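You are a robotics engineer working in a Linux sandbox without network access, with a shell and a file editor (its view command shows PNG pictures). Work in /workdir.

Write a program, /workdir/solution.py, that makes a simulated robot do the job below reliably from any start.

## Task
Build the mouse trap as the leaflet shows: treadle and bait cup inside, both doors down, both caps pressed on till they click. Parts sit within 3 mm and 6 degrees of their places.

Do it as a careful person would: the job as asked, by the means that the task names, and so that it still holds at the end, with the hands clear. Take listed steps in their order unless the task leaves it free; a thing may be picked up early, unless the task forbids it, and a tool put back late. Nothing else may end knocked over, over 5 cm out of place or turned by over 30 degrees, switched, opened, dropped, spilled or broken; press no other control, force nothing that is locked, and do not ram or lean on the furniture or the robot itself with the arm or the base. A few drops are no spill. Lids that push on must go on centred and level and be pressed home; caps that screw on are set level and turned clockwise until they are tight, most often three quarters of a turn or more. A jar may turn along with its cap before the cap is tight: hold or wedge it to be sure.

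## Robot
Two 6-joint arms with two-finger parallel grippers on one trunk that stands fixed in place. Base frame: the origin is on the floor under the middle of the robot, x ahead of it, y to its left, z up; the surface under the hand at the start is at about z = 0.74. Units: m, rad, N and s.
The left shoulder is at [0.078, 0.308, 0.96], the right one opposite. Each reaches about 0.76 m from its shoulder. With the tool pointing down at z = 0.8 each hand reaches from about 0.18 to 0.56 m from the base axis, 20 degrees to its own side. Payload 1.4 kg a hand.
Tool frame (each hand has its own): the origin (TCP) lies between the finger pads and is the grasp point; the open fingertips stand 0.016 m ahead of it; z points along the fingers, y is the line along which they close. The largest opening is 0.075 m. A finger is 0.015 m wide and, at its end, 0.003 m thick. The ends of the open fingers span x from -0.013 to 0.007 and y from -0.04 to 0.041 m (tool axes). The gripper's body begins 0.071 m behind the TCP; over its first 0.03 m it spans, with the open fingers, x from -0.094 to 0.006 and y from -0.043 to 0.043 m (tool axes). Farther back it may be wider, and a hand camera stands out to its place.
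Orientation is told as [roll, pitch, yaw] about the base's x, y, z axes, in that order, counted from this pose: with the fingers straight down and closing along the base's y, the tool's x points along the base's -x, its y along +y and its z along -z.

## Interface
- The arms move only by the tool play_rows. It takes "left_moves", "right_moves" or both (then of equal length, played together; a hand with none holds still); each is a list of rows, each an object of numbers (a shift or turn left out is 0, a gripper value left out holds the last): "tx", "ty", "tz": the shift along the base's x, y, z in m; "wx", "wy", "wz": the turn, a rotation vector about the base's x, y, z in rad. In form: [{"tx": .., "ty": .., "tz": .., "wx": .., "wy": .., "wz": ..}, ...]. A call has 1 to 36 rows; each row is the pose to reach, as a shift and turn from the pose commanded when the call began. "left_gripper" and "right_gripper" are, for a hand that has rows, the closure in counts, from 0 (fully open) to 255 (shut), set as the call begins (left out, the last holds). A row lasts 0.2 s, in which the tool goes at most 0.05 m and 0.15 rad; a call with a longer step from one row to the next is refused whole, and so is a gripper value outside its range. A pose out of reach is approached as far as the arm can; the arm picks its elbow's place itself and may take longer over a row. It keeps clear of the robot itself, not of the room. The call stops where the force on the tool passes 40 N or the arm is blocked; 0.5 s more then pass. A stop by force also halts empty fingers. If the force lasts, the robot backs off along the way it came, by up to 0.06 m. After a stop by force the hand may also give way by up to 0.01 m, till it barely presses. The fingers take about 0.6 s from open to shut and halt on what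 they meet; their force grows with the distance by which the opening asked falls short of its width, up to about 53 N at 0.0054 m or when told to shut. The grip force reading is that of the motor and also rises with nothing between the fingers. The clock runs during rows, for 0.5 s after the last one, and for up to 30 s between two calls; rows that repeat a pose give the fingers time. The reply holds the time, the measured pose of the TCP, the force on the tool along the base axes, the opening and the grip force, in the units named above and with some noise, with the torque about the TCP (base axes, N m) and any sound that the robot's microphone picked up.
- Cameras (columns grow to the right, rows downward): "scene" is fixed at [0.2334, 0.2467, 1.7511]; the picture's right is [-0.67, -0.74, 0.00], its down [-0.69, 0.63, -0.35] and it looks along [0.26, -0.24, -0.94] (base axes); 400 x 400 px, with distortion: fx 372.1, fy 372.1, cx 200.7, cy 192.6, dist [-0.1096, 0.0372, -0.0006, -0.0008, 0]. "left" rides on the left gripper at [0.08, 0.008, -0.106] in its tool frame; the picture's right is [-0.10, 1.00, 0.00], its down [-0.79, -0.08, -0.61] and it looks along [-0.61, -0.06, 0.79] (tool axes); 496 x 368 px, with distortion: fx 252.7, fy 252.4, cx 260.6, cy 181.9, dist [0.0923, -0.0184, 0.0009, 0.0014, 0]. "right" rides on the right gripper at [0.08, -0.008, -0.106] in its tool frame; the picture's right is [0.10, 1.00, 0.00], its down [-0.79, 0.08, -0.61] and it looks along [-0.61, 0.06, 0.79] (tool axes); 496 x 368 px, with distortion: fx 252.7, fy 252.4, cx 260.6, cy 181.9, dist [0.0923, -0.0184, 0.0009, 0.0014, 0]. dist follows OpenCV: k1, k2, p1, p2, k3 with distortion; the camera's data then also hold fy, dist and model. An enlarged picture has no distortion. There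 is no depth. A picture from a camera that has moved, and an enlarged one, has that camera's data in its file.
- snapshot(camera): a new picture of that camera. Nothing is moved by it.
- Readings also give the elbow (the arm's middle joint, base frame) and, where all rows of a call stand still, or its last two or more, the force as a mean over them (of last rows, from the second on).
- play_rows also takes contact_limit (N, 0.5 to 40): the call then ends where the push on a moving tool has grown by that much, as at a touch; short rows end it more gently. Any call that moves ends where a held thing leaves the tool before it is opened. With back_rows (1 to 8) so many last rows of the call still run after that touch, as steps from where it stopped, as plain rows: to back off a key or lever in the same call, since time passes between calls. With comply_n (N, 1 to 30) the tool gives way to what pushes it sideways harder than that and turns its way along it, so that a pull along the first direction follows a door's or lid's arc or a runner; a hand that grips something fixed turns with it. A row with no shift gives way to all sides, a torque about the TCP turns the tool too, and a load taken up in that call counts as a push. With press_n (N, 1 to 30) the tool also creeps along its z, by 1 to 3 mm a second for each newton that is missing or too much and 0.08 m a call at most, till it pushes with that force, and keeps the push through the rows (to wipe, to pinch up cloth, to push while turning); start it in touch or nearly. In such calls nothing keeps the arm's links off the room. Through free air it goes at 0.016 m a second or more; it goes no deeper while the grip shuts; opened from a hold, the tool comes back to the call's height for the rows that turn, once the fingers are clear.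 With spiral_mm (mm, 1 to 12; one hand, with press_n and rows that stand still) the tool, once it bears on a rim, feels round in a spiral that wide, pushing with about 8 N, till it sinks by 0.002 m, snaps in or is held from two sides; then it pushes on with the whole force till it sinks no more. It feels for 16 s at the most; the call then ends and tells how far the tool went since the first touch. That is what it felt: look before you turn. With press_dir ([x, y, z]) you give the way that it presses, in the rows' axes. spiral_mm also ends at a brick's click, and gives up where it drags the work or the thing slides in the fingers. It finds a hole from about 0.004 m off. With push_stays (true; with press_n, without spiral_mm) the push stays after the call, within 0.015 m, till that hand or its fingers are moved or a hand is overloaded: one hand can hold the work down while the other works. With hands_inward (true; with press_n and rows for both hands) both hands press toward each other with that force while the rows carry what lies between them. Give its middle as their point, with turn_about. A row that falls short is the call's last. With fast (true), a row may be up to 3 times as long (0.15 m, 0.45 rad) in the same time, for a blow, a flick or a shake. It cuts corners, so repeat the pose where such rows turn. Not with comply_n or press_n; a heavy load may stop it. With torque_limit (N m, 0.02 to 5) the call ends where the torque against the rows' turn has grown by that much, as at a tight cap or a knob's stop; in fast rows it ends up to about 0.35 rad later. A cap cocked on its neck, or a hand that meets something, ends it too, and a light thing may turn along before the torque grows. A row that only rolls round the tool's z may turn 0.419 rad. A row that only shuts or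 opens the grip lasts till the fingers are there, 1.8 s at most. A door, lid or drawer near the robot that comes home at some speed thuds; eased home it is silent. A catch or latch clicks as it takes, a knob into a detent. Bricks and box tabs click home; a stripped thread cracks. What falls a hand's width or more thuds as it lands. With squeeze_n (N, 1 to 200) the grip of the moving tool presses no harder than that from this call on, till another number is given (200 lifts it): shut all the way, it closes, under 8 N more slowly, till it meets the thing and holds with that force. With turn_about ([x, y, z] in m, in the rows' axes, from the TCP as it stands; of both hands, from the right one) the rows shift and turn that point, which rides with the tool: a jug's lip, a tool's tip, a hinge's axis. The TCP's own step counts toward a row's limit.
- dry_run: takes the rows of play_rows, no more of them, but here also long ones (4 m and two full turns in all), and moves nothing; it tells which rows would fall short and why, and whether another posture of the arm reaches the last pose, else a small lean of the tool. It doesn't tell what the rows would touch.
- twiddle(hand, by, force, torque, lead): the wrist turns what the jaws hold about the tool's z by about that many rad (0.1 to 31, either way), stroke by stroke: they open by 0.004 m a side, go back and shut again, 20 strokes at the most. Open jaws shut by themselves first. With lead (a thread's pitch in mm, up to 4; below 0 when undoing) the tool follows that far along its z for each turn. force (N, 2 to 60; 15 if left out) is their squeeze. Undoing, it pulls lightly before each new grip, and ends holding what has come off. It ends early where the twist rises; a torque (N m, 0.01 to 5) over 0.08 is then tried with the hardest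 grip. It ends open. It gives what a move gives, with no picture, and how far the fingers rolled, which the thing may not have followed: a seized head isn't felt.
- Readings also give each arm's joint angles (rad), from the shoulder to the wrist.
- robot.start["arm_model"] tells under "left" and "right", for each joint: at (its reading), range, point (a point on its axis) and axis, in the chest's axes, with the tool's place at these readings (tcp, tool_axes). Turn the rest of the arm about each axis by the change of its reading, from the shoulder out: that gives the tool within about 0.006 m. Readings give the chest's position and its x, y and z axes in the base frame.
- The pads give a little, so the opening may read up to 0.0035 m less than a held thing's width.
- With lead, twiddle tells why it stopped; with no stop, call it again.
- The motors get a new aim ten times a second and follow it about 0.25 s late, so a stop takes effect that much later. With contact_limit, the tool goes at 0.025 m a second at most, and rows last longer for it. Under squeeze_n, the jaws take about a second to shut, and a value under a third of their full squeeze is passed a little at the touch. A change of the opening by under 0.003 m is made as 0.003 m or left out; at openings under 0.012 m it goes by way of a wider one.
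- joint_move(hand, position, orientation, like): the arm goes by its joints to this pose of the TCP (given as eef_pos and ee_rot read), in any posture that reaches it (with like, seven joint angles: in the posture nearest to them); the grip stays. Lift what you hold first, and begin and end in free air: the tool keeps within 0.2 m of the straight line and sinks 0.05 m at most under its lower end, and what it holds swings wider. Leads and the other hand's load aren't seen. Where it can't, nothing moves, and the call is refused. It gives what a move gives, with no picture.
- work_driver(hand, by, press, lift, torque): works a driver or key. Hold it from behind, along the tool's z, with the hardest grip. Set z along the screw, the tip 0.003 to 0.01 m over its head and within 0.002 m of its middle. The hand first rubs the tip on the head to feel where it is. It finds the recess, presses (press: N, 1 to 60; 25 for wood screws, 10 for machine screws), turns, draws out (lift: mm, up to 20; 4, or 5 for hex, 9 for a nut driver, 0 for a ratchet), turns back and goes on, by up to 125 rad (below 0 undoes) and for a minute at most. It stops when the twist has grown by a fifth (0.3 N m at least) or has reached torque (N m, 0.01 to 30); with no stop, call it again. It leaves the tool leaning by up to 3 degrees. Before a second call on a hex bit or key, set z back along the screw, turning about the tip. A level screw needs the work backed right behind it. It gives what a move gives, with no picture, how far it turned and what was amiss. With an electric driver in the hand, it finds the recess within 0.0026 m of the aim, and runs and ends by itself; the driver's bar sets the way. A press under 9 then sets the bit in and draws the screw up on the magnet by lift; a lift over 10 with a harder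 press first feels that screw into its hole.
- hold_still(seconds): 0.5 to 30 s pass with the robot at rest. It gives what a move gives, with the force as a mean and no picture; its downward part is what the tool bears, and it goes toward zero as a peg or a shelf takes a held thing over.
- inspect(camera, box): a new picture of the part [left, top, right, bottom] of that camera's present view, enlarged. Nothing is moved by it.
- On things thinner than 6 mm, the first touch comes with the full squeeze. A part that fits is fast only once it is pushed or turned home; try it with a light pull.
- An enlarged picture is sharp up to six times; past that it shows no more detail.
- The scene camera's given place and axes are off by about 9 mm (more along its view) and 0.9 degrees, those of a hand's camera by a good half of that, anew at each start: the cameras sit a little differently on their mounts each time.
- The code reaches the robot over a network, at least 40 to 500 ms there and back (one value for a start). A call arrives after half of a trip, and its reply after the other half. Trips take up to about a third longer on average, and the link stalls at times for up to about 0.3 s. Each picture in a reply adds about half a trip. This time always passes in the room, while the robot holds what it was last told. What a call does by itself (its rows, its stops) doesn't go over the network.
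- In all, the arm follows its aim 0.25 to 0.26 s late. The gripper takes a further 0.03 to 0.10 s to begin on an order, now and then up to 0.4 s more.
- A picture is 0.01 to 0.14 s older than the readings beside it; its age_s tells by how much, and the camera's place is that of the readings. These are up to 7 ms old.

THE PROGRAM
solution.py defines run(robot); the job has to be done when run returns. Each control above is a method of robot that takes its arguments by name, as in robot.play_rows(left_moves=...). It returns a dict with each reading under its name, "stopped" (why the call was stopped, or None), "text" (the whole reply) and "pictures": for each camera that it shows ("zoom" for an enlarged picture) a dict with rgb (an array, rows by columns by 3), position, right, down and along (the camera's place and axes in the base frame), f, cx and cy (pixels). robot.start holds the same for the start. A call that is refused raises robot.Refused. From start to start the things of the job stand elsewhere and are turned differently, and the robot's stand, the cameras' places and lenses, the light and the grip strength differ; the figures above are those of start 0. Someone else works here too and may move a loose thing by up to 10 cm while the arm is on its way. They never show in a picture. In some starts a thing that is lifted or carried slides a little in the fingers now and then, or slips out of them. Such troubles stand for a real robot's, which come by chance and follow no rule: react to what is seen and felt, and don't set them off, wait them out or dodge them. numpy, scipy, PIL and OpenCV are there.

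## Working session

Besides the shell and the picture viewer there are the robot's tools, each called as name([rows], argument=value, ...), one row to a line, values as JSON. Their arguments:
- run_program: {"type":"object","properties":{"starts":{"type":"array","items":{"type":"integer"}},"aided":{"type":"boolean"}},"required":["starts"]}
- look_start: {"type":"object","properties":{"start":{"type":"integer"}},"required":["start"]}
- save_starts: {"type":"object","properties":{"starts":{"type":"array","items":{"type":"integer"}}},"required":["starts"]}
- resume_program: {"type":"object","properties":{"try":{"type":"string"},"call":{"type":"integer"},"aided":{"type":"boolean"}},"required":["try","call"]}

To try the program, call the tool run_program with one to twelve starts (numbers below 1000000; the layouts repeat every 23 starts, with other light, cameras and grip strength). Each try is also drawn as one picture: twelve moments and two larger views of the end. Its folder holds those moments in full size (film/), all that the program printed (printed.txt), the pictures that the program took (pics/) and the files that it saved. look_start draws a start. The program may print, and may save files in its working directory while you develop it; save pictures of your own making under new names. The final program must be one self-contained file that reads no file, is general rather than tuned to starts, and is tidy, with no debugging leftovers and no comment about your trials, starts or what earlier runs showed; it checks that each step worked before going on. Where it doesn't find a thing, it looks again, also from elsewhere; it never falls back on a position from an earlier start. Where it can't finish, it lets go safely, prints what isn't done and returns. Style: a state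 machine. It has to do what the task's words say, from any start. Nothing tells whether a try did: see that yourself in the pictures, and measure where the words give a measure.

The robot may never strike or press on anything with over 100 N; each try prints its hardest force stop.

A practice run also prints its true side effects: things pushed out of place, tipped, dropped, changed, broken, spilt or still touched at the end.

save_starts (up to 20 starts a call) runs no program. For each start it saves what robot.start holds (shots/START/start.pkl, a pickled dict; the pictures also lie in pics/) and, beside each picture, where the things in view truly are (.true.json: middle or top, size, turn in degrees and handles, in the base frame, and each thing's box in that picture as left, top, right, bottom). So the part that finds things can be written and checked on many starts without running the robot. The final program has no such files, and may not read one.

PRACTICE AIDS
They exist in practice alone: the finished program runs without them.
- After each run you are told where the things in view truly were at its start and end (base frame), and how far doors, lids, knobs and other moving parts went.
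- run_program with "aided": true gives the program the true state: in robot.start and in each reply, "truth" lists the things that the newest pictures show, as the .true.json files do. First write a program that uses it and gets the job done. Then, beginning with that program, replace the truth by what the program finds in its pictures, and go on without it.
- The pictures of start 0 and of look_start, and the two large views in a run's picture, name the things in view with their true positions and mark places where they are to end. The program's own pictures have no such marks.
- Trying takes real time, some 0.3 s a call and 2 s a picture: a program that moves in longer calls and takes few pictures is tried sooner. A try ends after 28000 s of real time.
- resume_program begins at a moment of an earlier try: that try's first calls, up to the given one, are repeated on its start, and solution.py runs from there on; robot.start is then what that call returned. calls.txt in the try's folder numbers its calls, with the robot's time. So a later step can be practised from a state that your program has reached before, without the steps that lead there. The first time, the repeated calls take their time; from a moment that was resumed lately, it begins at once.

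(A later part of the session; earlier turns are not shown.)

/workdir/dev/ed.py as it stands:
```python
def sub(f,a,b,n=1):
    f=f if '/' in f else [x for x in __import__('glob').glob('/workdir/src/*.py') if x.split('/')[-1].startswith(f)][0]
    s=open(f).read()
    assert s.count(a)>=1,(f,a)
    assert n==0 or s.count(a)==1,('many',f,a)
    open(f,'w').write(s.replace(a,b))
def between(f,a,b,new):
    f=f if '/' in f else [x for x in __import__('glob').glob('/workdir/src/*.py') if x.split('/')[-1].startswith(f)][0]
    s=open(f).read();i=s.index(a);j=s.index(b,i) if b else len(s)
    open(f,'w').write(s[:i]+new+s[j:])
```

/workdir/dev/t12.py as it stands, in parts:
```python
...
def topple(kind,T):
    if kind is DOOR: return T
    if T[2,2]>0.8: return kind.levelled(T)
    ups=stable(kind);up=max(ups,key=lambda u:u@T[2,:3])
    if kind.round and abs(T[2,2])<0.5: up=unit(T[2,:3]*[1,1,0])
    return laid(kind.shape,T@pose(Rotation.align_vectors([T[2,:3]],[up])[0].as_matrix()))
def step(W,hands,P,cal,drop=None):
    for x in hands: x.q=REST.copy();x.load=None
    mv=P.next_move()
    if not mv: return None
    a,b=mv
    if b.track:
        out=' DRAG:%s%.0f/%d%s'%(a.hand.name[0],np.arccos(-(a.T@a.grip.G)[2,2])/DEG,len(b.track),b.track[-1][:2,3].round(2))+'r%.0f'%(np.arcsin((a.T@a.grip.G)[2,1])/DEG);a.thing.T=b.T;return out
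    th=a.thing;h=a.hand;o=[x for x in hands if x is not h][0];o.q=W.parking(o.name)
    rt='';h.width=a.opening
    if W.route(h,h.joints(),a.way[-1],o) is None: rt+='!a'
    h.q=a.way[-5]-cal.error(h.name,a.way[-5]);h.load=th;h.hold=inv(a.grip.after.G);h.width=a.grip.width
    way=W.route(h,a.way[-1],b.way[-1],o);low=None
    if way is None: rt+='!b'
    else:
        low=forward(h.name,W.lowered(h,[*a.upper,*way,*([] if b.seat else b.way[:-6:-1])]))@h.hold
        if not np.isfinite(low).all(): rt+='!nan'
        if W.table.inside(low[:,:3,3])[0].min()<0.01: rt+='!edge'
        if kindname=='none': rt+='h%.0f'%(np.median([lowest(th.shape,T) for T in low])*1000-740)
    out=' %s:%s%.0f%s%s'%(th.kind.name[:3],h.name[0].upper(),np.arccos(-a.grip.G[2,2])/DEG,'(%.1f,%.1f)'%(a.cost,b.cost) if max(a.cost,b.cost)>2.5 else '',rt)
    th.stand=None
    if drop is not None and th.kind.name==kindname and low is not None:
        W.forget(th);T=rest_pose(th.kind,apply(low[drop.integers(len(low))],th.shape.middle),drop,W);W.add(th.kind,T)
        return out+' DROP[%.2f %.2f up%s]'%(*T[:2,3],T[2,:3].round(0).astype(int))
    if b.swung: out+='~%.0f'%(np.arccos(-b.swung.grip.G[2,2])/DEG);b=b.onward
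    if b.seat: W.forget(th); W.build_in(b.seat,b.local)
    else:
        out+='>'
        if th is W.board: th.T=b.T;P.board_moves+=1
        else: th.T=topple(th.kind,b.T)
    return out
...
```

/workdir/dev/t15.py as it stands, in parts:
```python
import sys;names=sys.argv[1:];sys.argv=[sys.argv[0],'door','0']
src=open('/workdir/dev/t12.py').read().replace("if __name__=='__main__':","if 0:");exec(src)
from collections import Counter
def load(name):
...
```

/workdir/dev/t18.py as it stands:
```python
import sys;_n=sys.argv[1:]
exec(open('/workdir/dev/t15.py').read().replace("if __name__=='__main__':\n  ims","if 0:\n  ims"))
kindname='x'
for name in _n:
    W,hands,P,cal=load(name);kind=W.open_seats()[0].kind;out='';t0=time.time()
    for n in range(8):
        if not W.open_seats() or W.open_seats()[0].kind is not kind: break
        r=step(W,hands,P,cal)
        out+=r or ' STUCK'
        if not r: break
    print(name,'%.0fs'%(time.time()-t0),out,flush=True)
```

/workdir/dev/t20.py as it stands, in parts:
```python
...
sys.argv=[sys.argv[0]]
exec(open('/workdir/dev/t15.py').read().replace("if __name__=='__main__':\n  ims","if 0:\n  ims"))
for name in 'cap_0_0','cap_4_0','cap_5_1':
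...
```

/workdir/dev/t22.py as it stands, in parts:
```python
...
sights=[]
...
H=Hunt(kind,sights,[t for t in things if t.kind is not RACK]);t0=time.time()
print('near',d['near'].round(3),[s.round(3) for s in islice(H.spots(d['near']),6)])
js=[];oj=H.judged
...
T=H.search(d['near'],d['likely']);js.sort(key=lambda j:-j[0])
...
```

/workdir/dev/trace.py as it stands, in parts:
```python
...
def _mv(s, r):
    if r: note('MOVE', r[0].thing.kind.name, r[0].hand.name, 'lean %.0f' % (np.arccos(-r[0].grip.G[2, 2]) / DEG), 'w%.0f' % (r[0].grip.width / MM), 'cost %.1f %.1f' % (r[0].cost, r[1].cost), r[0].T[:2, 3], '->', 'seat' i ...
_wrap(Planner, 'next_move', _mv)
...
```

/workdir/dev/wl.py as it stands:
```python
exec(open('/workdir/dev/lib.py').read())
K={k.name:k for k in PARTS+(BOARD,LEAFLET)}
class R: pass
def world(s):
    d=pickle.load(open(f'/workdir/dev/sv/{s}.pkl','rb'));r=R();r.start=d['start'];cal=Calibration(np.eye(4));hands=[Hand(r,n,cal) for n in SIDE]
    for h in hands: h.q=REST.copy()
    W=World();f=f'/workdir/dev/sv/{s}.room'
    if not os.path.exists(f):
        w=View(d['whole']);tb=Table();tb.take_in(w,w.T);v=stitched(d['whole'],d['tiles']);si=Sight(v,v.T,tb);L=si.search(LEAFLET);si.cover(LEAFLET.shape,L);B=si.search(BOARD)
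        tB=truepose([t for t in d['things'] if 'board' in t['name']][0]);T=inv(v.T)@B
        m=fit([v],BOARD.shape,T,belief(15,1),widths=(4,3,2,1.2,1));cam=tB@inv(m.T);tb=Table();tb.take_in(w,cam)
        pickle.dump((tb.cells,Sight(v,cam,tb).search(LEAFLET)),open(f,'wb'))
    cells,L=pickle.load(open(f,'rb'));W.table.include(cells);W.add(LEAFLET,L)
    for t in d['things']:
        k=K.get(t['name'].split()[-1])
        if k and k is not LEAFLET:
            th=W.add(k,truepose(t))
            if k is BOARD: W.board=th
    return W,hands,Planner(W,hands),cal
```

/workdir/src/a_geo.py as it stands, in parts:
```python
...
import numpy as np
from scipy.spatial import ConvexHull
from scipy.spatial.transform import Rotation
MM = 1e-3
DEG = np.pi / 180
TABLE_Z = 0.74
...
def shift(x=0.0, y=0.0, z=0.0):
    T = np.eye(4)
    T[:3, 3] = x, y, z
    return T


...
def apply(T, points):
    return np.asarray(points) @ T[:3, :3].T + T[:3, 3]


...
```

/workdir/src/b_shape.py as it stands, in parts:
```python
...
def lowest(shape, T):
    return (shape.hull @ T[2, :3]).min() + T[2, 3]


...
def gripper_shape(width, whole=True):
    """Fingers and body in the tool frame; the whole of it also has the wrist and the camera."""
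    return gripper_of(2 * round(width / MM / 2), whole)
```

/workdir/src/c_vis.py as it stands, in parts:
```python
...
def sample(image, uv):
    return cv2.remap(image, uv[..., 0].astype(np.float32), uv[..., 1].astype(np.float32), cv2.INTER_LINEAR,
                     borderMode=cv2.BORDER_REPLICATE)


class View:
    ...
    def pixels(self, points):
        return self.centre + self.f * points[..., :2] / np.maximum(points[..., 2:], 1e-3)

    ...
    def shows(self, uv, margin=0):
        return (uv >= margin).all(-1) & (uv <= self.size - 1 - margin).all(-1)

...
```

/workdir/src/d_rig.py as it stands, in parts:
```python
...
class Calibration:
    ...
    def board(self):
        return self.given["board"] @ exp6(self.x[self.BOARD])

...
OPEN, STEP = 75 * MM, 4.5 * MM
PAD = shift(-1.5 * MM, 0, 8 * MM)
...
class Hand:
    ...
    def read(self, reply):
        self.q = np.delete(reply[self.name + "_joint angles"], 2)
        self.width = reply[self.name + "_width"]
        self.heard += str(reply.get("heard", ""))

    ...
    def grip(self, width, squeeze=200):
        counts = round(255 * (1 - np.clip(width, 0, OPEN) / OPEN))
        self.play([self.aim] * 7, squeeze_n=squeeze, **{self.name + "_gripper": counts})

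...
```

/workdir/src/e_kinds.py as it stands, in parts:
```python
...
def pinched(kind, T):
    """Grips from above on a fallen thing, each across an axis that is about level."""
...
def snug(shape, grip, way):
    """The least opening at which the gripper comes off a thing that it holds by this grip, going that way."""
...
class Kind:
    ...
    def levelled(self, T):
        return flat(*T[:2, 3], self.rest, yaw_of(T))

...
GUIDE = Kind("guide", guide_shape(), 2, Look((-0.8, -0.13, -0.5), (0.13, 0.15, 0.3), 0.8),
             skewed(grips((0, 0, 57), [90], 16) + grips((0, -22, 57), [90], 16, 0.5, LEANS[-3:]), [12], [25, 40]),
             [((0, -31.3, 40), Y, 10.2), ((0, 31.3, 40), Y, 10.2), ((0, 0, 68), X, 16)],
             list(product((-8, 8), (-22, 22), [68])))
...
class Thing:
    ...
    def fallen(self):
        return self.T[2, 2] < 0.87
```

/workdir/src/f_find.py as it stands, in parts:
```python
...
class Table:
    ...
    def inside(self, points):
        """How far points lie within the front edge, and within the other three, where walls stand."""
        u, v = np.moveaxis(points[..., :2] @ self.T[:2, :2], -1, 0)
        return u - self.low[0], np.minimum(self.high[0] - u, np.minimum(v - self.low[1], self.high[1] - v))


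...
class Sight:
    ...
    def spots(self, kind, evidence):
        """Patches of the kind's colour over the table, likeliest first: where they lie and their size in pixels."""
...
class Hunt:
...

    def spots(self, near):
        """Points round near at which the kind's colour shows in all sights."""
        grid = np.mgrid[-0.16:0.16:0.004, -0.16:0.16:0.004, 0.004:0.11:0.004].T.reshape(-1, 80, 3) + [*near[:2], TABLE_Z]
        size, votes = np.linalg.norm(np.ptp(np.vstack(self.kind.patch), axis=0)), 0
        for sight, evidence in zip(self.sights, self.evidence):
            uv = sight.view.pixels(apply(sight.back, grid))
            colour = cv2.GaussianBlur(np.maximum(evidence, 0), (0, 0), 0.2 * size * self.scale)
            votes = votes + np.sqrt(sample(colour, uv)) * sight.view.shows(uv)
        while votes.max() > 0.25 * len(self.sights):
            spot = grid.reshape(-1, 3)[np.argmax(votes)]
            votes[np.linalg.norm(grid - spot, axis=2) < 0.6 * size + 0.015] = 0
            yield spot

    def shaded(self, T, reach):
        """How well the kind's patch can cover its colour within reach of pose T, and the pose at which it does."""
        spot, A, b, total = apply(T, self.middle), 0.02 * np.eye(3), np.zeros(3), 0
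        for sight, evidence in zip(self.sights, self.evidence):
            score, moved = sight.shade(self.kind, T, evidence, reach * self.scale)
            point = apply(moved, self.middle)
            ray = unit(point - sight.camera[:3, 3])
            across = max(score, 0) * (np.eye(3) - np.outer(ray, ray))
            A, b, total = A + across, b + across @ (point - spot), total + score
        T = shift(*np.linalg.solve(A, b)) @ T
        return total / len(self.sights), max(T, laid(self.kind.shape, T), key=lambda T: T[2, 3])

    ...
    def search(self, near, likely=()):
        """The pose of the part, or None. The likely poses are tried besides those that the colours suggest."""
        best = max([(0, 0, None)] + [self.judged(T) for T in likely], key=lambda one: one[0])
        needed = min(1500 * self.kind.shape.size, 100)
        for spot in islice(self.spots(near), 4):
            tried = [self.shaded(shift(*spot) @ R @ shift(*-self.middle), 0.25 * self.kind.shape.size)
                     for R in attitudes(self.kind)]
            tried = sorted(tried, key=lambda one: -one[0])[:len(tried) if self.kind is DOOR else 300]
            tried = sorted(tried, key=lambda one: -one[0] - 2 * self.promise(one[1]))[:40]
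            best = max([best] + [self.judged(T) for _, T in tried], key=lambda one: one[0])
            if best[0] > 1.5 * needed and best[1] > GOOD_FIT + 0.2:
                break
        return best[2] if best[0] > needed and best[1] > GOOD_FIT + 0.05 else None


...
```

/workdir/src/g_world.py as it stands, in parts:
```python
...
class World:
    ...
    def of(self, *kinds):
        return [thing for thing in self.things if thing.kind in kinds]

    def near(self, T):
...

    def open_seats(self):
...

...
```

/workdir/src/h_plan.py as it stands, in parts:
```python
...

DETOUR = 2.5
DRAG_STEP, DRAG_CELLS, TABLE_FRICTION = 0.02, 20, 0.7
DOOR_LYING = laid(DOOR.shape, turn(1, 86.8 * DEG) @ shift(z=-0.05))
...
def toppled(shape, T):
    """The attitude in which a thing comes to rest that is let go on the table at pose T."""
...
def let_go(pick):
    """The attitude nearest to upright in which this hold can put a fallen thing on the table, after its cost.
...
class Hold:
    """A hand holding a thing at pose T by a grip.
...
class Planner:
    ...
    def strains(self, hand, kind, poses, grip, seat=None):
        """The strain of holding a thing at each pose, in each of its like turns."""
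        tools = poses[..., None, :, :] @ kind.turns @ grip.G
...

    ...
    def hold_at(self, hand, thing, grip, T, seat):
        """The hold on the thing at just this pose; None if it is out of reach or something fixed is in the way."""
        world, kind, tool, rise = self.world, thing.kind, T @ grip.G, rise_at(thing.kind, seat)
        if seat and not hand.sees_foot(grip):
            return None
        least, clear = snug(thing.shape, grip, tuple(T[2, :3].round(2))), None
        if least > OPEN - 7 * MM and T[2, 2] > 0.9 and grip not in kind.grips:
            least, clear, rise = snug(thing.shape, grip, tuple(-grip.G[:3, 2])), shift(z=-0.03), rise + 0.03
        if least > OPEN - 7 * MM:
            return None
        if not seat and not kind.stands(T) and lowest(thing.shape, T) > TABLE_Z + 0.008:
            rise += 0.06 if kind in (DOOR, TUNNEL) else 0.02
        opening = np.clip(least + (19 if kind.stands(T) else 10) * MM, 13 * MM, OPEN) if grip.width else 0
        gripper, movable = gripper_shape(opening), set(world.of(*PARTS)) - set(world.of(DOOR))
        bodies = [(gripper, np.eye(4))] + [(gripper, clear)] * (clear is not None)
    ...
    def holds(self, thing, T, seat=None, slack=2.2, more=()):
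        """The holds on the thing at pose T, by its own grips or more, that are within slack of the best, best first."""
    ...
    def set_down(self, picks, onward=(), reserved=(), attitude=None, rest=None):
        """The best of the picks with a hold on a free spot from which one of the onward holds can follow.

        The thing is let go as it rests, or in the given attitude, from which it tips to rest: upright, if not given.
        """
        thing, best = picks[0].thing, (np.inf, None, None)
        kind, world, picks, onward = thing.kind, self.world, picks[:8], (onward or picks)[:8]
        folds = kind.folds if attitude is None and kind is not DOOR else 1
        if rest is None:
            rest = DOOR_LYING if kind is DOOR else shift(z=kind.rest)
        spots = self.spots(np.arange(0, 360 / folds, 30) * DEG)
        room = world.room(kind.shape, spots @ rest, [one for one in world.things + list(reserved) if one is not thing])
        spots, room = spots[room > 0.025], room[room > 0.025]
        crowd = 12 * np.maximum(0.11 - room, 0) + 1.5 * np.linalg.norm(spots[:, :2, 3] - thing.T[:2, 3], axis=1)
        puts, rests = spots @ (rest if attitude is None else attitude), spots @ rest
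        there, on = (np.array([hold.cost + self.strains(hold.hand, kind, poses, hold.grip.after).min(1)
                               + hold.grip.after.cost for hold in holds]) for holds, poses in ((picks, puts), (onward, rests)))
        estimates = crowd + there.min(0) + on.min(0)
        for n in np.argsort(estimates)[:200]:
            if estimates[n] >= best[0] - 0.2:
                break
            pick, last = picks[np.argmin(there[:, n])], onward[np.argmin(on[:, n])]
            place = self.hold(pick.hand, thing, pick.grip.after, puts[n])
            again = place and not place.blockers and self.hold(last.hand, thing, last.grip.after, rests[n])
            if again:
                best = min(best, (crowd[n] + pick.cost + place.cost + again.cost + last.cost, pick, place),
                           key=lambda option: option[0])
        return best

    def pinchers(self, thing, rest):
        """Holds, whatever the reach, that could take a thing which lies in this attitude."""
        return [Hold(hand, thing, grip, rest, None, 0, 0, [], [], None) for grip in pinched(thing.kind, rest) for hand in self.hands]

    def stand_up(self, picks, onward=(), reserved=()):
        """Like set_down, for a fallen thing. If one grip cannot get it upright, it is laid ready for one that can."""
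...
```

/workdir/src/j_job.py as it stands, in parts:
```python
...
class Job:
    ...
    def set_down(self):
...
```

View /workdir/dev/o.png

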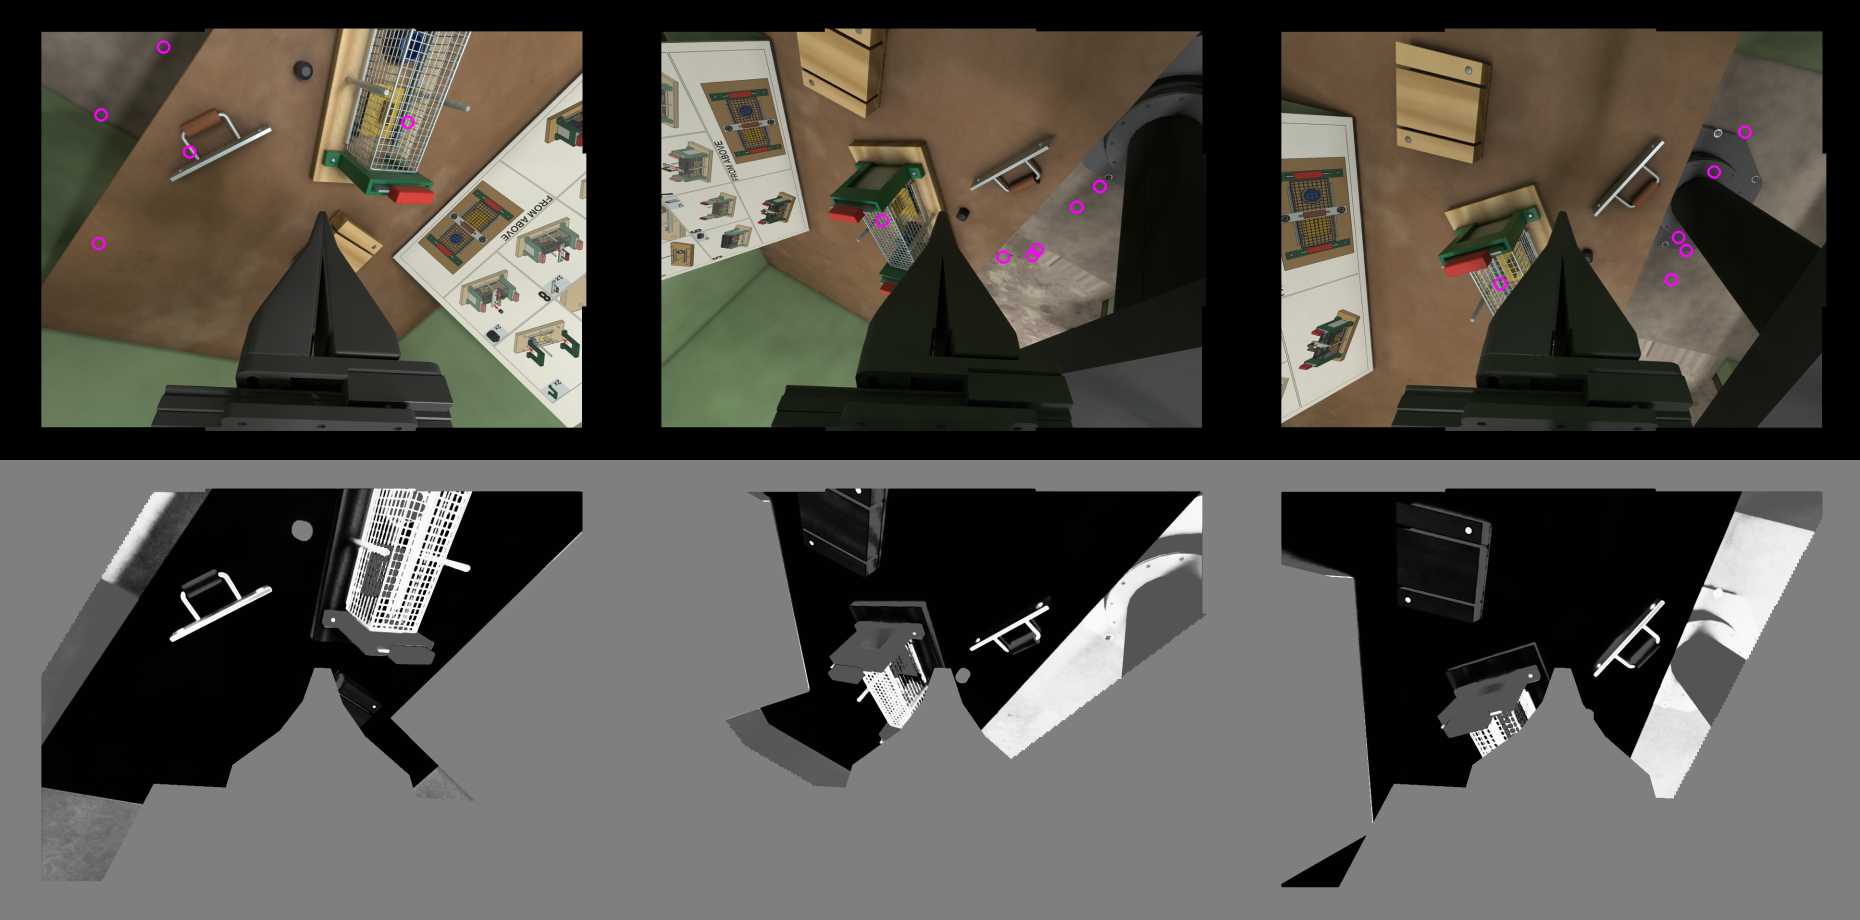

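```bash
cd /workdir/dev; head -17 ../src/a_geo.py; PYTHONPATH=. python - <<'EOF'
from ed import *
between('f_','    def spots(self, near):','    def shaded(','''    def spots(self, near):
        """Points over the table round near at which two sights or more show the kind's colour, and none the table."""
        grid = np.mgrid[-0.16:0.16:0.004, -0.16:0.16:0.004, 0.004:0.11:0.004].T.reshape(-1, 80, 3) + [*near[:2], TABLE_Z]
        size, slack = np.linalg.norm(np.ptp(np.vstack(self.kind.patch), axis=0)), int(7 * MM * self.scale) + 1
        seen = np.array([sample(cv2.dilate(evidence, np.ones((slack, slack))), uv) * sight.view.shows(uv)
                         for sight, evidence in zip(self.sights, self.evidence)
                         for uv in [sight.view.pixels(apply(sight.back, grid))]])
        votes = np.sort(np.maximum(seen, 0), axis=0)[:-1].sum(0) * (seen.min(0) > -0.8)
        votes *= np.minimum(*self.sights[0].table.inside(grid)) > -0.01
        votes = gaussian_filter(votes.reshape(-1, 80, 80), 0.2 * size / 0.004, mode="constant").ravel()
        while votes.max() > 0.005:
            spot = grid.reshape(-1, 3)[np.argmax(votes)]
            votes[np.linalg.norm(grid - spot, axis=2).ravel() < 0.6 * size + 0.015] = 0
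            yield spot

''')
sub('f_','for spot in islice(self.spots(near), 4):','for spot in sorted(islice(self.spots(near), 5), key=lambda spot: np.linalg.norm((spot - near)[:2])):')
sub('a_','from scipy.spatial import','from scipy.ndimage import gaussian_filter\nfrom scipy.spatial import')
EOF
cat > t23.py <<'EOF'
import sys,glob
src=open('/workdir/dev/t22.py').read().split("print('near'")[0].split('\n')
exec(src[1]);body='\n'.join(src[3:])
for f in sorted(glob.glob('/workdir/runs/*/hunts/*.pkl')):
    d=pickle.load(open(f,'rb'))
    try: exec(body)
    except Exception as e: print(f,repr(e));continue
    sp=list(islice(H.spots(d['near']),8))
    ref=apply(d['T'],H.middle) if d['T'] is not None else None
    if f.endswith('77/hunts/3.pkl'): ref=np.array([0.35,-0.15,0.75])
    print(f[14:-4].replace('/hunts',''),d['kind'],[round(np.linalg.norm(s-ref)/MM) for s in sp] if ref is not None else ('none',len(sp)),flush=True)
EOF
timeout 550 python t23.py; cat /tmp/n1.txt /tmp/n2.txt
```

```text
"""Builds the mouse trap of the leaflet with two arms.

Every thing has a small solid model. The scene camera finds the things, the hand cameras measure them by
laying the models' edges on the pictures, and views of the board calibrate both arms as the work goes on.
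A state machine plans each step, carries it out under the hand's camera and checks it before the next.
"""
from collections import deque
from contextlib import suppress
from copy import copy
from functools import lru_cache
from itertools import islice, product

import cv2
import numpy as np
from scipy.spatial import ConvexHull
from scipy.spatial.transform import Rotation

019_start48/1 guide [13, 83, 94, 96, 98, 94, 106, 95]
019_start48/2 guide [8, 96, 86, 97, 90, 103, 102, 132]
019_start49/1 treadle [6, 63, 63, 119, 105, 160, 59, 111]
019_start50/1 door [15, 161, 171, 55, 196, 180, 185, 225]
019_start50/2 door [12, 55, 33, 95, 46, 69, 84, 93]
019_start50/3 door ('none', 8)
019_start50/4 door [10, 64, 86, 50, 89, 39, 107, 36]
019_start50/5 door [12, 53, 38, 90, 60, 79, 47, 89]
019_start50/6 door [18, 29, 57, 156, 122, 53, 139, 129]
019_start50/7 door [14, 57, 95, 37, 48, 49, 85, 86]
021_start54/1 cup [9, 51, 165, 160, 137, 179, 62, 91]
021_start54/2 cap ('none', 8)
021_start54/3 cap [41, 7, 71, 34, 26, 71, 194, 70]
021_start55/1 tunnel [53, 78, 160, 121, 123, 176, 134, 131]
021_start55/2 door [20, 62, 163, 157, 124, 62, 135, 94]
021_start56/1 treadle [13, 149, 70, 104, 70, 117, 142, 188]
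021_start56/2 cap ('none', 8)
021_start56/3 cap [68, 58, 73, 43, 48, 66, 10, 89]
021_start57/1 handle [25, 60, 141, 104, 212, 86, 105]
021_start57/2 cap [8, 92, 117, 125, 146, 42, 119, 112]
021_start57/3 cup [4, 44, 163, 131, 84, 129, 159, 84]
021_start57/4 cup [15, 57, 173, 160, 175, 164, 155, 97]
021_start57/5 guide [23, 162, 79, 86, 195, 175, 104, 172]
021_start58/1 guide [37, 62, 70, 96, 128, 126, 105, 161]
021_start58/2 guide ('none', 8)
021_start58/3 guide ('none', 8)
021_start58/4 guide [24, 104, 77, 79, 115, 104, 90, 122]
021_start58/5 guide [24, 79, 85, 106, 95, 146]
021_start58/6 tunnel [24, 131, 109, 89, 228, 109, 134, 130]
021_start59/1 guide [23, 94, 82, 81, 127, 147, 172, 143]
021_start59/2 guide [26, 72, 74, 86, 112, 168, 95, 97]
021_start59/3 guide [23, 79, 90, 102, 111]
021_start59/4 guide [62, 142, 117, 221]
021_start59/5 guide [25, 79, 111, 83, 99, 101, 97, 112]
026_start60/1 treadle [8, 65, 56, 50, 64, 61, 116, 57]
026_start60/10 cap [8, 117, 106, 134, 94, 83, 118, 136]
026_start60/2 guide [21, 75, 111, 85, 94, 113, 84, 106]
026_start60/3 guide [13, 164, 133, 87, 90, 150, 100, 103]
026_start60/4 tunnel [17, 96, 130, 130, 108, 122, 102, 122]
026_start60/5 door ('none', 8)
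026_start60/6 door [9, 51, 94, 165, 37, 164, 142, 204]
026_start60/7 cap ('none', 8)
026_start60/8 cap [2, 105, 141, 164, 73, 133, 152, 123]
026_start60/9 cap ('none', 8)
026_start61/1 door [13, 54, 159, 123, 179, 144, 116, 83]
026_start66/1 tunnel [24, 93, 125, 96, 136, 154, 98, 130]
029_start18/1 tunnel [43, 149, 153, 318, 124, 148, 278, 301]
033_start77/1 treadle [7, 62, 100, 104, 51, 71, 54, 180]
033_start77/2 tunnel [12, 102, 121, 103, 122, 125, 108, 117]
033_start77/3 handle [169, 119, 11, 87, 90, 134, 126, 158]
033_start78/1 handle [28, 56, 134, 84, 102]
033_start78/10 cap [9, 124, 114, 146, 111, 117, 131, 99]
033_start78/11 cap [5, 178, 128, 124, 146, 116, 155, 152]
033_start78/12 cap [9, 121, 169, 120, 138, 113, 142, 146]
033_start78/13 cap [8, 186, 126, 162, 140, 127, 122, 163]
033_start78/14 cap [4, 211, 185, 195, 169, 184, 193, 158]
033_start78/2 cap ('none', 8)
033_start78/3 cap ('none', 8)
033_start78/4 cap [8, 69, 77, 121, 95, 96, 125, 159]
033_start78/5 cap [7, 73, 84, 106, 143, 172, 72, 119]
033_start78/6 cap [5, 123, 179, 135, 153, 132, 161, 152]
033_start78/7 cap [10, 128, 164, 125, 144, 158, 119, 137]
033_start78/8 cap [9, 178, 120, 126, 155, 134, 132, 152]
033_start78/9 cap ('none', 8)
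033_start79/1 door [13, 53, 112, 139, 46, 88, 44, 83]
033_start79/2 door [13, 56, 98, 33, 169, 140, 52, 87]
033_start79/3 door [14, 56, 139, 98, 36, 74, 46, 118]
033_start79/4 door [12, 55, 35, 86, 88, 56, 82, 96]
033_start79/5 cap [25, 94, 79, 67, 102, 87, 72, 106]
033_start80/1 handle [26, 179, 192, 60, 165, 141, 219, 151]
033_start80/2 door [196, 210, 228, 186, 226, 203, 392, 244]
033_start80/3 door [11, 53, 38, 90, 101, 89, 46, 92]
10 90s  tre:R0h43 cup:R24h34 gui:L36h32 gui:L46h49 tun:R36h112 doo:R12h116 doo:R24h62 han:R0h81 cap:R12h118 STUCK
0 140s  tre:L12h40> cup:R12h60> boa:L30h20> tre:L12h60 cup:R12h61 gui:L12h21 gui:L36h24 tun:L24h41 doo:R24h111 doo:R24h87 han:R12h73 cap:R12h48 cap:R24h88
12 144s  boa:R30h30> tre:L0h20> tre:L12h41 cup:L24h28 gui:L12h43 gui:L36h39 tun:L21h19> tun:L12h24 doo:R24h110 doo:R24h70 han:R48(2.9,2.5)h57> han:R12h58 cap:R12h91 cap:R12h39
13 86s  cup:L12h21> boa:L5h38> cap:R12h38> tre:R12h40 cup:L12h45 gui:L12h21 gui:L12h49 tun:L29h19> tun:L12h27 doo:R12h58 doo:R36h57 han:R12h72 cap:R12h24 cap:R24h36
14 105s  han:R12h20> cap:L12h36> boa:L30h20> tre:L24h36 cup:L24h27 gui:L12h44 gui:L54h25 tun:L36h23 doo:R24h93 doo:R24h107 han:R12h49 cap:R12h103 cap:L24h22
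5 199s  han:R12h24> boa:R30h38> tre:L12h36 cup:L24h60 gui:L12h23 gui:L36h88 tun:L24h36 doo:R0h111 doo:R24h62 han:R12h59 cap:R12h96 cap:R12h126
6 62s  cap:R12h39> cap:R12h25> boa:L5h30> tre:L24h88 cup:R46h80 gui:L12h62 gui:L36h86 tun:L24h36 doo:R24h116 doo:R24h106 han:L24h92 cap:R12h72 cap:R12h54
7 159s  tre:L36h20> tre:R12h40 cup:R12h36 gui:R12h85 gui:L54(2.8,1.9)h20> gui:R12h80 tun:R24h113 doo:R0h62 doo:R24h83 han:R12h53 cap:R12h58 cap:R12h55
```

```bash
cd /workdir/dev; PYTHONPATH=. python - <<'EOF'
from ed import *
between('f_','        votes *= np.minimum(*self.sights[0]','    def shaded(','''        votes *= np.minimum(*self.sights[0].table.inside(grid)) > -0.01
        votes, grid = votes.ravel(), grid.reshape(-1, 3)
        while (blurred := gaussian_filter(votes.reshape(-1, 80, 80), 0.2 * size / 0.004, mode="constant")).max() > 0.005:
            weights = votes * (np.linalg.norm(grid - grid[np.argmax(blurred)], axis=1) < 0.7 * size)
            spot = (weights + 1e-9 * (votes > 0)) @ grid / (weights + 1e-9 * (votes > 0)).sum()
            votes[np.linalg.norm(grid - spot, axis=1) < 0.6 * size + 0.015] = 0
            yield spot

''')
sub('f_','''            weights = votes * (np.linalg.norm(grid - grid[np.argmax(blurred)], axis=1) < 0.7 * size)
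            spot = (weights + 1e-9 * (votes > 0)) @ grid / (weights + 1e-9 * (votes > 0)).sum()
''','''            close = np.linalg.norm(grid - grid[np.argmax(blurred)], axis=1) < 0.7 * size
            spot = np.average(grid[close], axis=0, weights=votes[close] + 1e-9)
''')
sub('f_','for spot in sorted(islice(self.spots(near), 5), key=lambda spot: np.linalg.norm((spot - near)[:2])):','for spot in islice(self.spots(near), 5):')
EOF
sed -i 's/islice(H.spots(d\[.near.\]),8)/islice(H.spots(d["near"]),4)/' t23.py
timeout 550 python t23.py | grep -v none | awk '{printf "%s%s", $0, (NR%3?" | ":"\n")}'; cat /tmp/n1.txt /tmp/n2.txt | tail -n +1 | cut -c1-220 | grep -v -E "^(10|0|12|13|14|5|6|7) "
```

```text
019_start48/1 guide [10] | 019_start48/2 guide [8, 109] | 019_start49/1 treadle [10, 102, 83, 155]
019_start50/1 door [16, 162, 179, 195] | 019_start50/2 door [13, 67, 68, 169] | 019_start50/4 door [12, 71, 82, 60]
019_start50/5 door [14, 68, 61, 78] | 019_start50/6 door [18, 155, 120, 67] | 019_start50/7 door [15, 68, 47, 83]
021_start54/1 cup [10, 64, 166, 141] | 021_start54/3 cap [41, 6, 71, 41] | 021_start55/1 tunnel [49, 140, 159]
021_start55/2 door [21, 162, 155, 74] | 021_start56/1 treadle [15, 149, 88, 122] | 021_start56/3 cap [68, 70, 66, 10]
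021_start57/1 handle [22, 144, 85] | 021_start57/2 cap [7, 92, 119, 124] | 021_start57/3 cup [4, 163, 130, 83]
021_start57/4 cup [17, 67, 172, 156] | 021_start57/5 guide [11, 163] | 021_start58/1 guide [24, 161]
021_start58/4 guide [24, 92, 131, 120] | 021_start58/5 guide [20, 146] | 021_start58/6 tunnel [18, 178, 126]
021_start59/1 guide [15, 120, 121, 167] | 021_start59/2 guide [10, 151, 93, 103] | 021_start59/3 guide [13]
021_start59/4 guide [65, 148] | 021_start59/5 guide [23, 142] | 026_start60/1 treadle [11, 75, 66, 109]
026_start60/10 cap [9, 117, 106, 142] | 026_start60/2 guide [18, 129, 179, 113] | 026_start60/3 guide [7, 159, 133]
026_start60/4 tunnel [12, 136, 132] | 026_start60/6 door [10, 67, 164, 165] | 026_start60/8 cap [3, 105, 142, 164]
026_start61/1 door [15, 156, 66, 177] | 026_start66/1 tunnel [13, 128, 113] | 029_start18/1 tunnel [48, 317, 278, 161]
033_start77/1 treadle [7, 95, 104, 76] | 033_start77/2 tunnel [7, 138, 158] | 033_start77/3 handle [161, 109, 13, 110]
033_start78/1 handle [16, 107] | 033_start78/10 cap [8, 124, 112, 157] | 033_start78/11 cap [6, 178, 128, 123]
033_start78/12 cap [9, 122, 169, 120] | 033_start78/13 cap [8, 184, 125, 127] | 033_start78/14 cap [5, 210, 179, 199]
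033_start78/4 cap [9, 68, 82, 120] | 033_start78/5 cap [8, 71, 92, 142] | 033_start78/6 cap [6, 123, 178, 131]
033_start78/7 cap [9, 127, 164, 125] | 033_start78/8 cap [10, 177, 120, 125] | 033_start79/1 door [14, 113, 83, 54]
033_start79/2 door [15, 91, 170, 69] | 033_start79/3 door [15, 71, 133, 75] | 033_start79/4 door [13, 64, 83, 81]
033_start79/5 cap [25, 94, 79, 71] | 033_start80/1 handle [16, 179, 190, 140] | 033_start80/2 door [196, 218, 226, 393]
033_start80/3 door [13, 63, 90, 105] | 8 259s  boa:L30h28> tun:L24h21> tre:L54h67> tre:R12h47 cup:R12h47 gui:L12h80 gui:L12h27> gui:R46h111 tun:L12h36 doo:R24h119 doo:R24h114 han:R24h105 cap:R24h48 cap:L24h102
```

```bash
cd /workdir/dev; pkill -STOP -f "t12.py none"; (for a in "021_start55 1" "021_start59 4" "033_start77 3"; do python t22.py $a | tail -1 | cut -c1-200; done) > /tmp/h1.txt & (for a in "029_start18 1" "033_start79 5" "021_start58 1"; do python t22.py $a | tail -1| cut -c1-200; done; ) > /tmp/h2.txt; wait; cat /tmp/h1.txt /tmp/h2.txt; (timeout 330 python t18.py handle_8_0 handle_9_1 handle_10_0 handle_10_1 > /tmp/h1.txt 2>&1 &  timeout 330 python t18.py guide_8_1 treadle_8_1 treadle_10_0 treadle_10_1 cap_0_0 cap_4_0 > /tmp/h2.txt 2>&1; wait); cat /tmp/h1.txt /tmp/h2.txt;  pkill -CONT -f "t12.py none"
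```

```text
(array([ 0.432, -0.024,  0.799]), array([0.4 , 0.4 , 0.82])) [(284, np.float64(0.72), array([ 0.432, -0.024,  0.799])), (283, np.float64(0.72), array([ 0.432, -0.024,  0.799])), (280, np.float64(0.68)
(array([ 0.34 , -0.125,  0.769]), array([-0.87,  0.04,  0.48])) [(162, np.float64(0.66), array([ 0.34 , -0.125,  0.769])), (0, np.float64(0.34), array([ 0.343, -0.134,  0.752])), (0, np.float64(0.34),
(array([ 0.365, -0.154,  0.748]), array([ 1.  , -0.01, -0.09])) [(192, np.float64(0.75), array([ 0.365, -0.154,  0.748])), (192, np.float64(0.75), array([ 0.365, -0.154,  0.748])), (192, np.float64(0.
(array([ 0.726, -0.046,  0.738]), array([0.  , 0.03, 1.  ])) [(520, np.float64(0.74), array([ 0.726, -0.046,  0.738])), (515, np.float64(0.74), array([ 0.726, -0.046,  0.738])), (514, np.float64(0.74)
(array([ 0.432, -0.221,  0.82 ]), array([ 0.03, -0.  ,  1.  ])) [(104, np.float64(0.96), array([ 0.432, -0.221,  0.82 ])), (101, np.float64(0.94), array([ 0.432, -0.221,  0.82 ])), (77, np.float64(0.9
(array([0.449, 0.329, 0.75 ]), array([-0.98,  0.01,  0.22])) [(295, np.float64(0.8), array([0.449, 0.329, 0.75 ])), (294, np.float64(0.8), array([0.449, 0.329, 0.75 ])), (294, np.float64(0.8), array([
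handle_8_0 6s  han:R93> han:R24
handle_9_1 16s  han:R160!edge> han:L112> han:L24
handle_10_0 67s  han:R141> han:R141> han:R141> han:R141> han:R141> han:R141> han:R141> han:R141>
handle_10_1 22s  han:R131> han:R0
guide_8_1 152s  DRAG:r0/2[-0.04  0.  ]r0 DRAG:r0/2[-0.04  0.  ]r0 DRAG:r0/2[ 0.   -0.04]r0 DRAG:r0/2[0.   0.04]r0 DRAG:r0/2[ 0.   -0.04]r0 DRAG:r0/2[0.   0.04]r0 DRAG:r0/2[ 0.   -0.04]r0 DRAG:r0/2[0.   0.04]r0
treadle_8_1 66s  tre:L149> tre:R76> tre:R0
treadle_10_0 64s  cap:R36> tre:R133> tre:R104> tre:R12
```

```bash
cd /workdir/dev; cat > t24.py <<'EOF'
import sys;_n=sys.argv[1:]
exec(open('/workdir/dev/t15.py').read().replace("if __name__=='__main__':\n  ims","if 0:\n  ims"))
kindname='x'
for name in _n:
    W,hands,P,cal=load(name);kind=W.open_seats()[0].kind
    for th in W.of(kind):
        if not th.fallen(): continue
        picks=P.picks(th);print(name,th.T[:3,3].round(3),th.T[2,:3].round(2))
        seat=W.open_seats()[0];print(' seat holds',len(P.holds(th,W.board.T@seat.T,seat)))
        for p in picks[:14]:
            c,a,r=let_go(p);print('  ',p.hand.name,round(p.grip.width/MM),'G',round(np.arccos(-p.grip.G[2,2])/DEG),'cost %.1f'%p.cost,len(p.blockers),'turn %.1f'%c,a[2,:3].round(2),None if r is None else r[2,:3].round(2))
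        if picks and let_go(picks[0])[2] is not None:
            ps=P.pinchers(th,let_go(picks[0])[2])
            print(sorted({(round(let_go(h)[0]+h.cost,1),round(h.grip.width/MM),round(np.arccos(-h.grip.G[2,2])/DEG),round(np.arccos(-(h.T@h.grip.G)[2,2])/DEG)) for h in ps})[:12])
EOF
python t24.py handle_10_0 guide_8_1
```

```text
handle_10_0 [ 0.414 -0.356  0.779] [ 0.   -0.7  -0.72]
 seat holds 31
   right 18 G 141 cost 0.0 0 turn 15.6 [ 0. -1.  0.] [ 1.  -0.  -0.1]
   right 18 G 160 cost 0.0 0 turn 18.1 [ 0.   -0.7  -0.72] [ 1.   -0.   -0.09]
   right 18 G 172 cost 0.0 0 turn 18.1 [ 0.   -0.7  -0.72] [ 1.   -0.   -0.09]
   right 18 G 179 cost 0.0 0 turn 18.1 [ 0.   -0.7  -0.72] [ 1.   -0.   -0.09]
   right 18 G 175 cost 0.1 0 turn 16.6 [ 0.    0.97 -0.26] [ 0.99 -0.   -0.11]
   right 18 G 160 cost 0.3 0 turn 18.1 [-0.    0.7  -0.72] [ 1.   -0.   -0.09]
   right 18 G 172 cost 0.4 0 turn 18.1 [-0.    0.7  -0.72] [ 1.   -0.   -0.09]
   right 18 G 167 cost 0.4 0 turn 18.1 [-0.    0.7  -0.72] [ 1.   -0.   -0.09]
   right 18 G 160 cost 0.5 0 turn 15.6 [ 0. -1.  0.] [ 1.  -0.  -0.1]
   right 18 G 172 cost 0.5 0 turn 16.6 [ 0.   -0.97 -0.26] [ 0.99  0.   -0.11]
   right 18 G 179 cost 0.5 0 turn 18.1 [ 0.   -0.7  -0.72] [ 1.   -0.   -0.09]
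   right 18 G 175 cost 0.5 0 turn 18.1 [ 0.   -0.7  -0.72] [ 1.   -0.   -0.09]
[(np.float64(1.7), 48, 60, 36), (np.float64(1.7), 48, 65, 31), (np.float64(2.0), 48, 47, 49), (np.float64(2.0), 48, 53, 43), (np.float64(2.0), 48, 60, 36), (np.float64(3.3), 48, 72, 24), (np.float64(3.4), 48, 72, 24), (np.float64(12.3), 48, 84, 12), (np.float64(13.4), 48, 91, 5), (np.float64(13.4), 48, 101, 5), (np.float64(14.3), 48, 108, 12), (np.float64(14.5), 48, 120, 24)]
guide_8_1 [ 0.45  -0.3    0.748] [ 1.  0. -0.]
 seat holds 9
   right 10 G 95 cost 0.2 0 turn 13.1 [0.77 0.   0.64] [ 1. -0. -0.]
   right 10 G 114 cost 0.4 0 turn 14.1 [0.91 0.   0.42] [ 1.   -0.   -0.02]
   right 10 G 114 cost 0.4 0 turn 14.1 [0.91 0.   0.42] [ 1.   -0.   -0.02]
   right 10 G 126 cost 0.4 0 turn 15.6 [1. 0. 0.] [1. 0. 0.]
   right 10 G 126 cost 0.5 0 turn 15.6 [1. 0. 0.] [1. 0. 0.]
   right 10 G 133 cost 0.5 0 turn 15.6 [1. 0. 0.] [1. 0. 0.]
   right 10 G 139 cost 0.5 0 turn 15.6 [1. 0. 0.] [1. 0. 0.]
   right 10 G 133 cost 0.5 0 turn 15.6 [1. 0. 0.] [1. 0. 0.]
   right 10 G 139 cost 0.5 0 turn 15.6 [1. 0. 0.] [1. 0. 0.]
[(np.float64(0.2), 10, 54, 36), (np.float64(0.2), 10, 59, 31), (np.float64(0.4), 10, 41, 49), (np.float64(0.4), 10, 47, 43), (np.float64(0.4), 10, 54, 36), (np.float64(10.9), 10, 66, 24), (np.float64(11.1), 10, 66, 24), (np.float64(11.7), 10, 78, 12), (np.float64(12.3), 10, 85, 5), (np.float64(13.3), 10, 95, 5), (np.float64(13.3), 10, 102, 12), (np.float64(14.3), 10, 114, 24)]
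```

```bash
cd /workdir/dev; python - <<'EOF'
import re
s=open('t12.py').read()
i=s.index("    if T[2,2]>0.8: return kind.levelled(T)");j=s.index("def step(")
s=s[:i]+"    R=toppled(kind.shape,T);com=kind.shape.skin.mean(0);R=shift(*(apply(T,com)-apply(R,com))[:2])@R\n    return kind.levelled(R) if R[2,2]>0.95 else R\n"+s[j:]
open('t12.py','w').write(s)
EOF
cat >> t24.py <<'EOF'
            for h in sorted(ps,key=lambda h:let_go(h)[0]+h.cost)[:16:2]:
                g=h.grip;print(round(np.arccos(-g.G[2,2])/DEG),round(np.arccos(-(h.T@g.G)[2,2])/DEG),round(let_go(h)[0],1),(g.G@PAD)[:3,3].round(3),snug(th.shape,g,tuple(h.T[2,:3].round(2))),snug(th.shape,g,tuple(-g.G[:3,2])),lowest(gripper_shape(0.02),h.T@g.G).round(4),apply(h.T@g.G,gripper_shape(0.02).corners[-1])[:,2].min().round(3))
            print(P.stand_up(picks,P.holds(th,W.board.T@seat.T,seat)))
EOF
python t24.py guide_8_1 | tail -10
```

```text
[(np.float64(0.2), 10, 54, 36), (np.float64(0.2), 10, 59, 31), (np.float64(0.4), 10, 41, 49), (np.float64(0.4), 10, 47, 43), (np.float64(0.4), 10, 54, 36), (np.float64(10.9), 10, 66, 24), (np.float64(11.1), 10, 66, 24), (np.float64(11.7), 10, 78, 12), (np.float64(12.3), 10, 85, 5), (np.float64(13.3), 10, 95, 5), (np.float64(13.3), 10, 102, 12), (np.float64(14.3), 10, 114, 24)]
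54 36 0.0 [ 0.002 -0.031  0.04 ] inf inf 0.7415 0.89
54 36 0.0 [0.002 0.031 0.04 ] inf inf 0.7415 0.89
59 31 0.0 [ 0.002 -0.031  0.04 ] inf inf 0.7415 0.889
59 31 0.0 [0.002 0.031 0.04 ] inf inf 0.7415 0.889
54 36 0.0 [ 0.005 -0.031  0.04 ] 0.010199999999999999 0.010199999999999999 0.7415 0.788
54 36 0.0 [0.005 0.031 0.04 ] 0.010199999999999999 0.010199999999999999 0.7415 0.788
41 49 0.0 [ 0.005 -0.031  0.04 ] 0.010199999999999999 0.010199999999999999 0.7415 0.755
41 49 0.0 [0.005 0.031 0.04 ] 0.010199999999999999 0.010199999999999999 0.7415 0.755
(inf, None, None)
```

```bash
cd /workdir/dev; PYTHONPATH=. python - <<'EOF'
from ed import *
sub('h_','''        return [Hold(hand, thing, grip, rest, None, 0, 0, [], [], None) for grip in pinched(thing.kind, rest) for hand in self.hands]
''','''        return [Hold(hand, thing, grip, rest, None, 0, 0, [], [], None) for grip in pinched(thing.kind, rest)
                for hand in self.hands if snug(thing.shape, grip, tuple(rest[2, :3].round(2))) < WIDEST]
''')
sub('h_','DETOUR = 2.5\n','DETOUR, WIDEST = 2.5, OPEN - 7 * MM\n')
sub('h_','least > OPEN - 7 * MM','least > WIDEST',0)
sub('h_','picks[:8], (onward or picks)[:8]','picks[:8], (onward or picks)[:8 if rest is None else 16]')
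EOF
pkill -STOP -f "t12.py none";(timeout 400 python t18.py handle_10_0 treadle_10_1 door_0_1 door_3_0 > /tmp/h1.txt 2>&1 &  timeout 400 python t18.py guide_8_1 cap_0_0 cap_4_0 cap_5_1 cap_0_1 > /tmp/h2.txt 2>&1; wait); cat /tmp/h1.txt /tmp/h2.txt;  pkill -CONT -f "t12.py none"
```

```text
handle_10_0 27s  han:R141> han:R60> han:R0
treadle_10_1 50s  cap:R36> tre:R133> tre:R98> tre:R12
door_0_1 50s  DRAG:l40/7[0.02 0.14]r-0 doo:L123> doo:L51~21
door_3_0 42s  DRAG:r20/4[ 0.02 -0.08]r0 doo:R63> doo:L38~6
guide_8_1 148s  DRAG:r0/2[-0.04  0.  ]r0 DRAG:r0/2[-0.04  0.  ]r0 DRAG:r0/2[ 0.   -0.04]r0 DRAG:r0/2[0.   0.04]r0 DRAG:r0/2[ 0.   -0.04]r0 DRAG:r0/2[0.   0.04]r0 DRAG:r0/2[ 0.   -0.04]r0 DRAG:r0/2[0.   0.04]r0
cap_0_0 66s  cap:R85(3.5,0.6)> cap:L41> cap:L24
cap_4_0 43s  DRAG:r20/2[-0.02  0.04]r-14 cap:R54> cap:R12
cap_5_1 112s  DRAG:l20/6[0.   0.12]r14 cap:R85> cap:L47> cap:L12
```

```bash
cd /workdir/dev; cat > t25.py <<'EOF'
import sys;_n=['guide_8_1']
exec(open('/workdir/dev/t15.py').read().replace("if __name__=='__main__':\n  ims","if 0:\n  ims"))
W,hands,P,cal=load('guide_8_1');th=[t for t in W.of(GUIDE) if t.fallen()][0]
picks=P.picks(th);p=picks[3];c,a,r=let_go(p);ps=P.pinchers(th,r)
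for h in ps: h.cost+=let_go(h)[0]
ps.sort(key=lambda h:h.cost)
print([(round(h.cost,1),round(np.arccos(-h.grip.G[2,2])/DEG)) for h in ps[:16]])
oh=P.hold;L=[]
def hold(hand,thing,grip,T,seat=None):
    r=oh(hand,thing,grip,T,seat);L.append((hand.name[0],round(np.arccos(-grip.G[2,2])/DEG),T[:3,3].round(2).tolist(),r is not None and len(r.blockers)));return r
P.hold=hold
print(P.set_down([p],ps,(),a,r));print(len(L),L[:8])
spots=P.spots(np.arange(0,360,30)*DEG)
for h in ps[:16:2]: print(round(np.arccos(-h.grip.G[2,2])/DEG),round((r@h.grip.G)[0,0],2),[np.isfinite(P.strains(x,GUIDE,spots@r,h.grip).min(1)).sum() for x in hands],(np.isfinite(P.strains(h.hand,GUIDE,spots@r,h.grip).min(1))&np.isfinite(P.strains(p.hand,GUIDE,spots@a,p.grip).min(1))).sum())
EOF
python t25.py
```

```text
[(np.float64(0.4), 54), (np.float64(0.4), 54), (np.float64(0.4), 54), (np.float64(0.4), 54), (np.float64(0.4), 41), (np.float64(0.4), 41), (np.float64(0.4), 41), (np.float64(0.4), 41), (np.float64(0.4), 47), (np.float64(0.4), 47), (np.float64(0.4), 47), (np.float64(0.4), 47), (np.float64(11.1), 66), (np.float64(11.1), 66), (np.float64(11.1), 66), (np.float64(11.1), 66)]
(inf, None, None)
49 [('r', 126, [0.45, -0.3, 0.75], 0), ('r', 54, [0.45, -0.3, 0.75], False), ('r', 126, [0.42, -0.27, 0.75], 0), ('r', 54, [0.42, -0.27, 0.75], False), ('r', 126, [0.42, -0.3, 0.75], 0), ('r', 54, [0.42, -0.3, 0.75], False), ('r', 126, [0.47, -0.3, 0.75], False), ('r', 126, [0.5, -0.37, 0.75], False)]
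54 -0.81 [np.int64(2092), np.int64(1516)] 309
54 -0.81 [np.int64(2092), np.int64(1519)] 247
41 -0.66 [np.int64(2175), np.int64(1594)] 317
41 -0.66 [np.int64(2170), np.int64(1601)] 256
47 -0.73 [np.int64(2139), np.int64(1559)] 315
47 -0.73 [np.int64(2140), np.int64(1566)] 254
66 -0.91 [np.int64(1926), np.int64(1381)] 294
66 -0.91 [np.int64(1926), np.int64(1383)] 232
```

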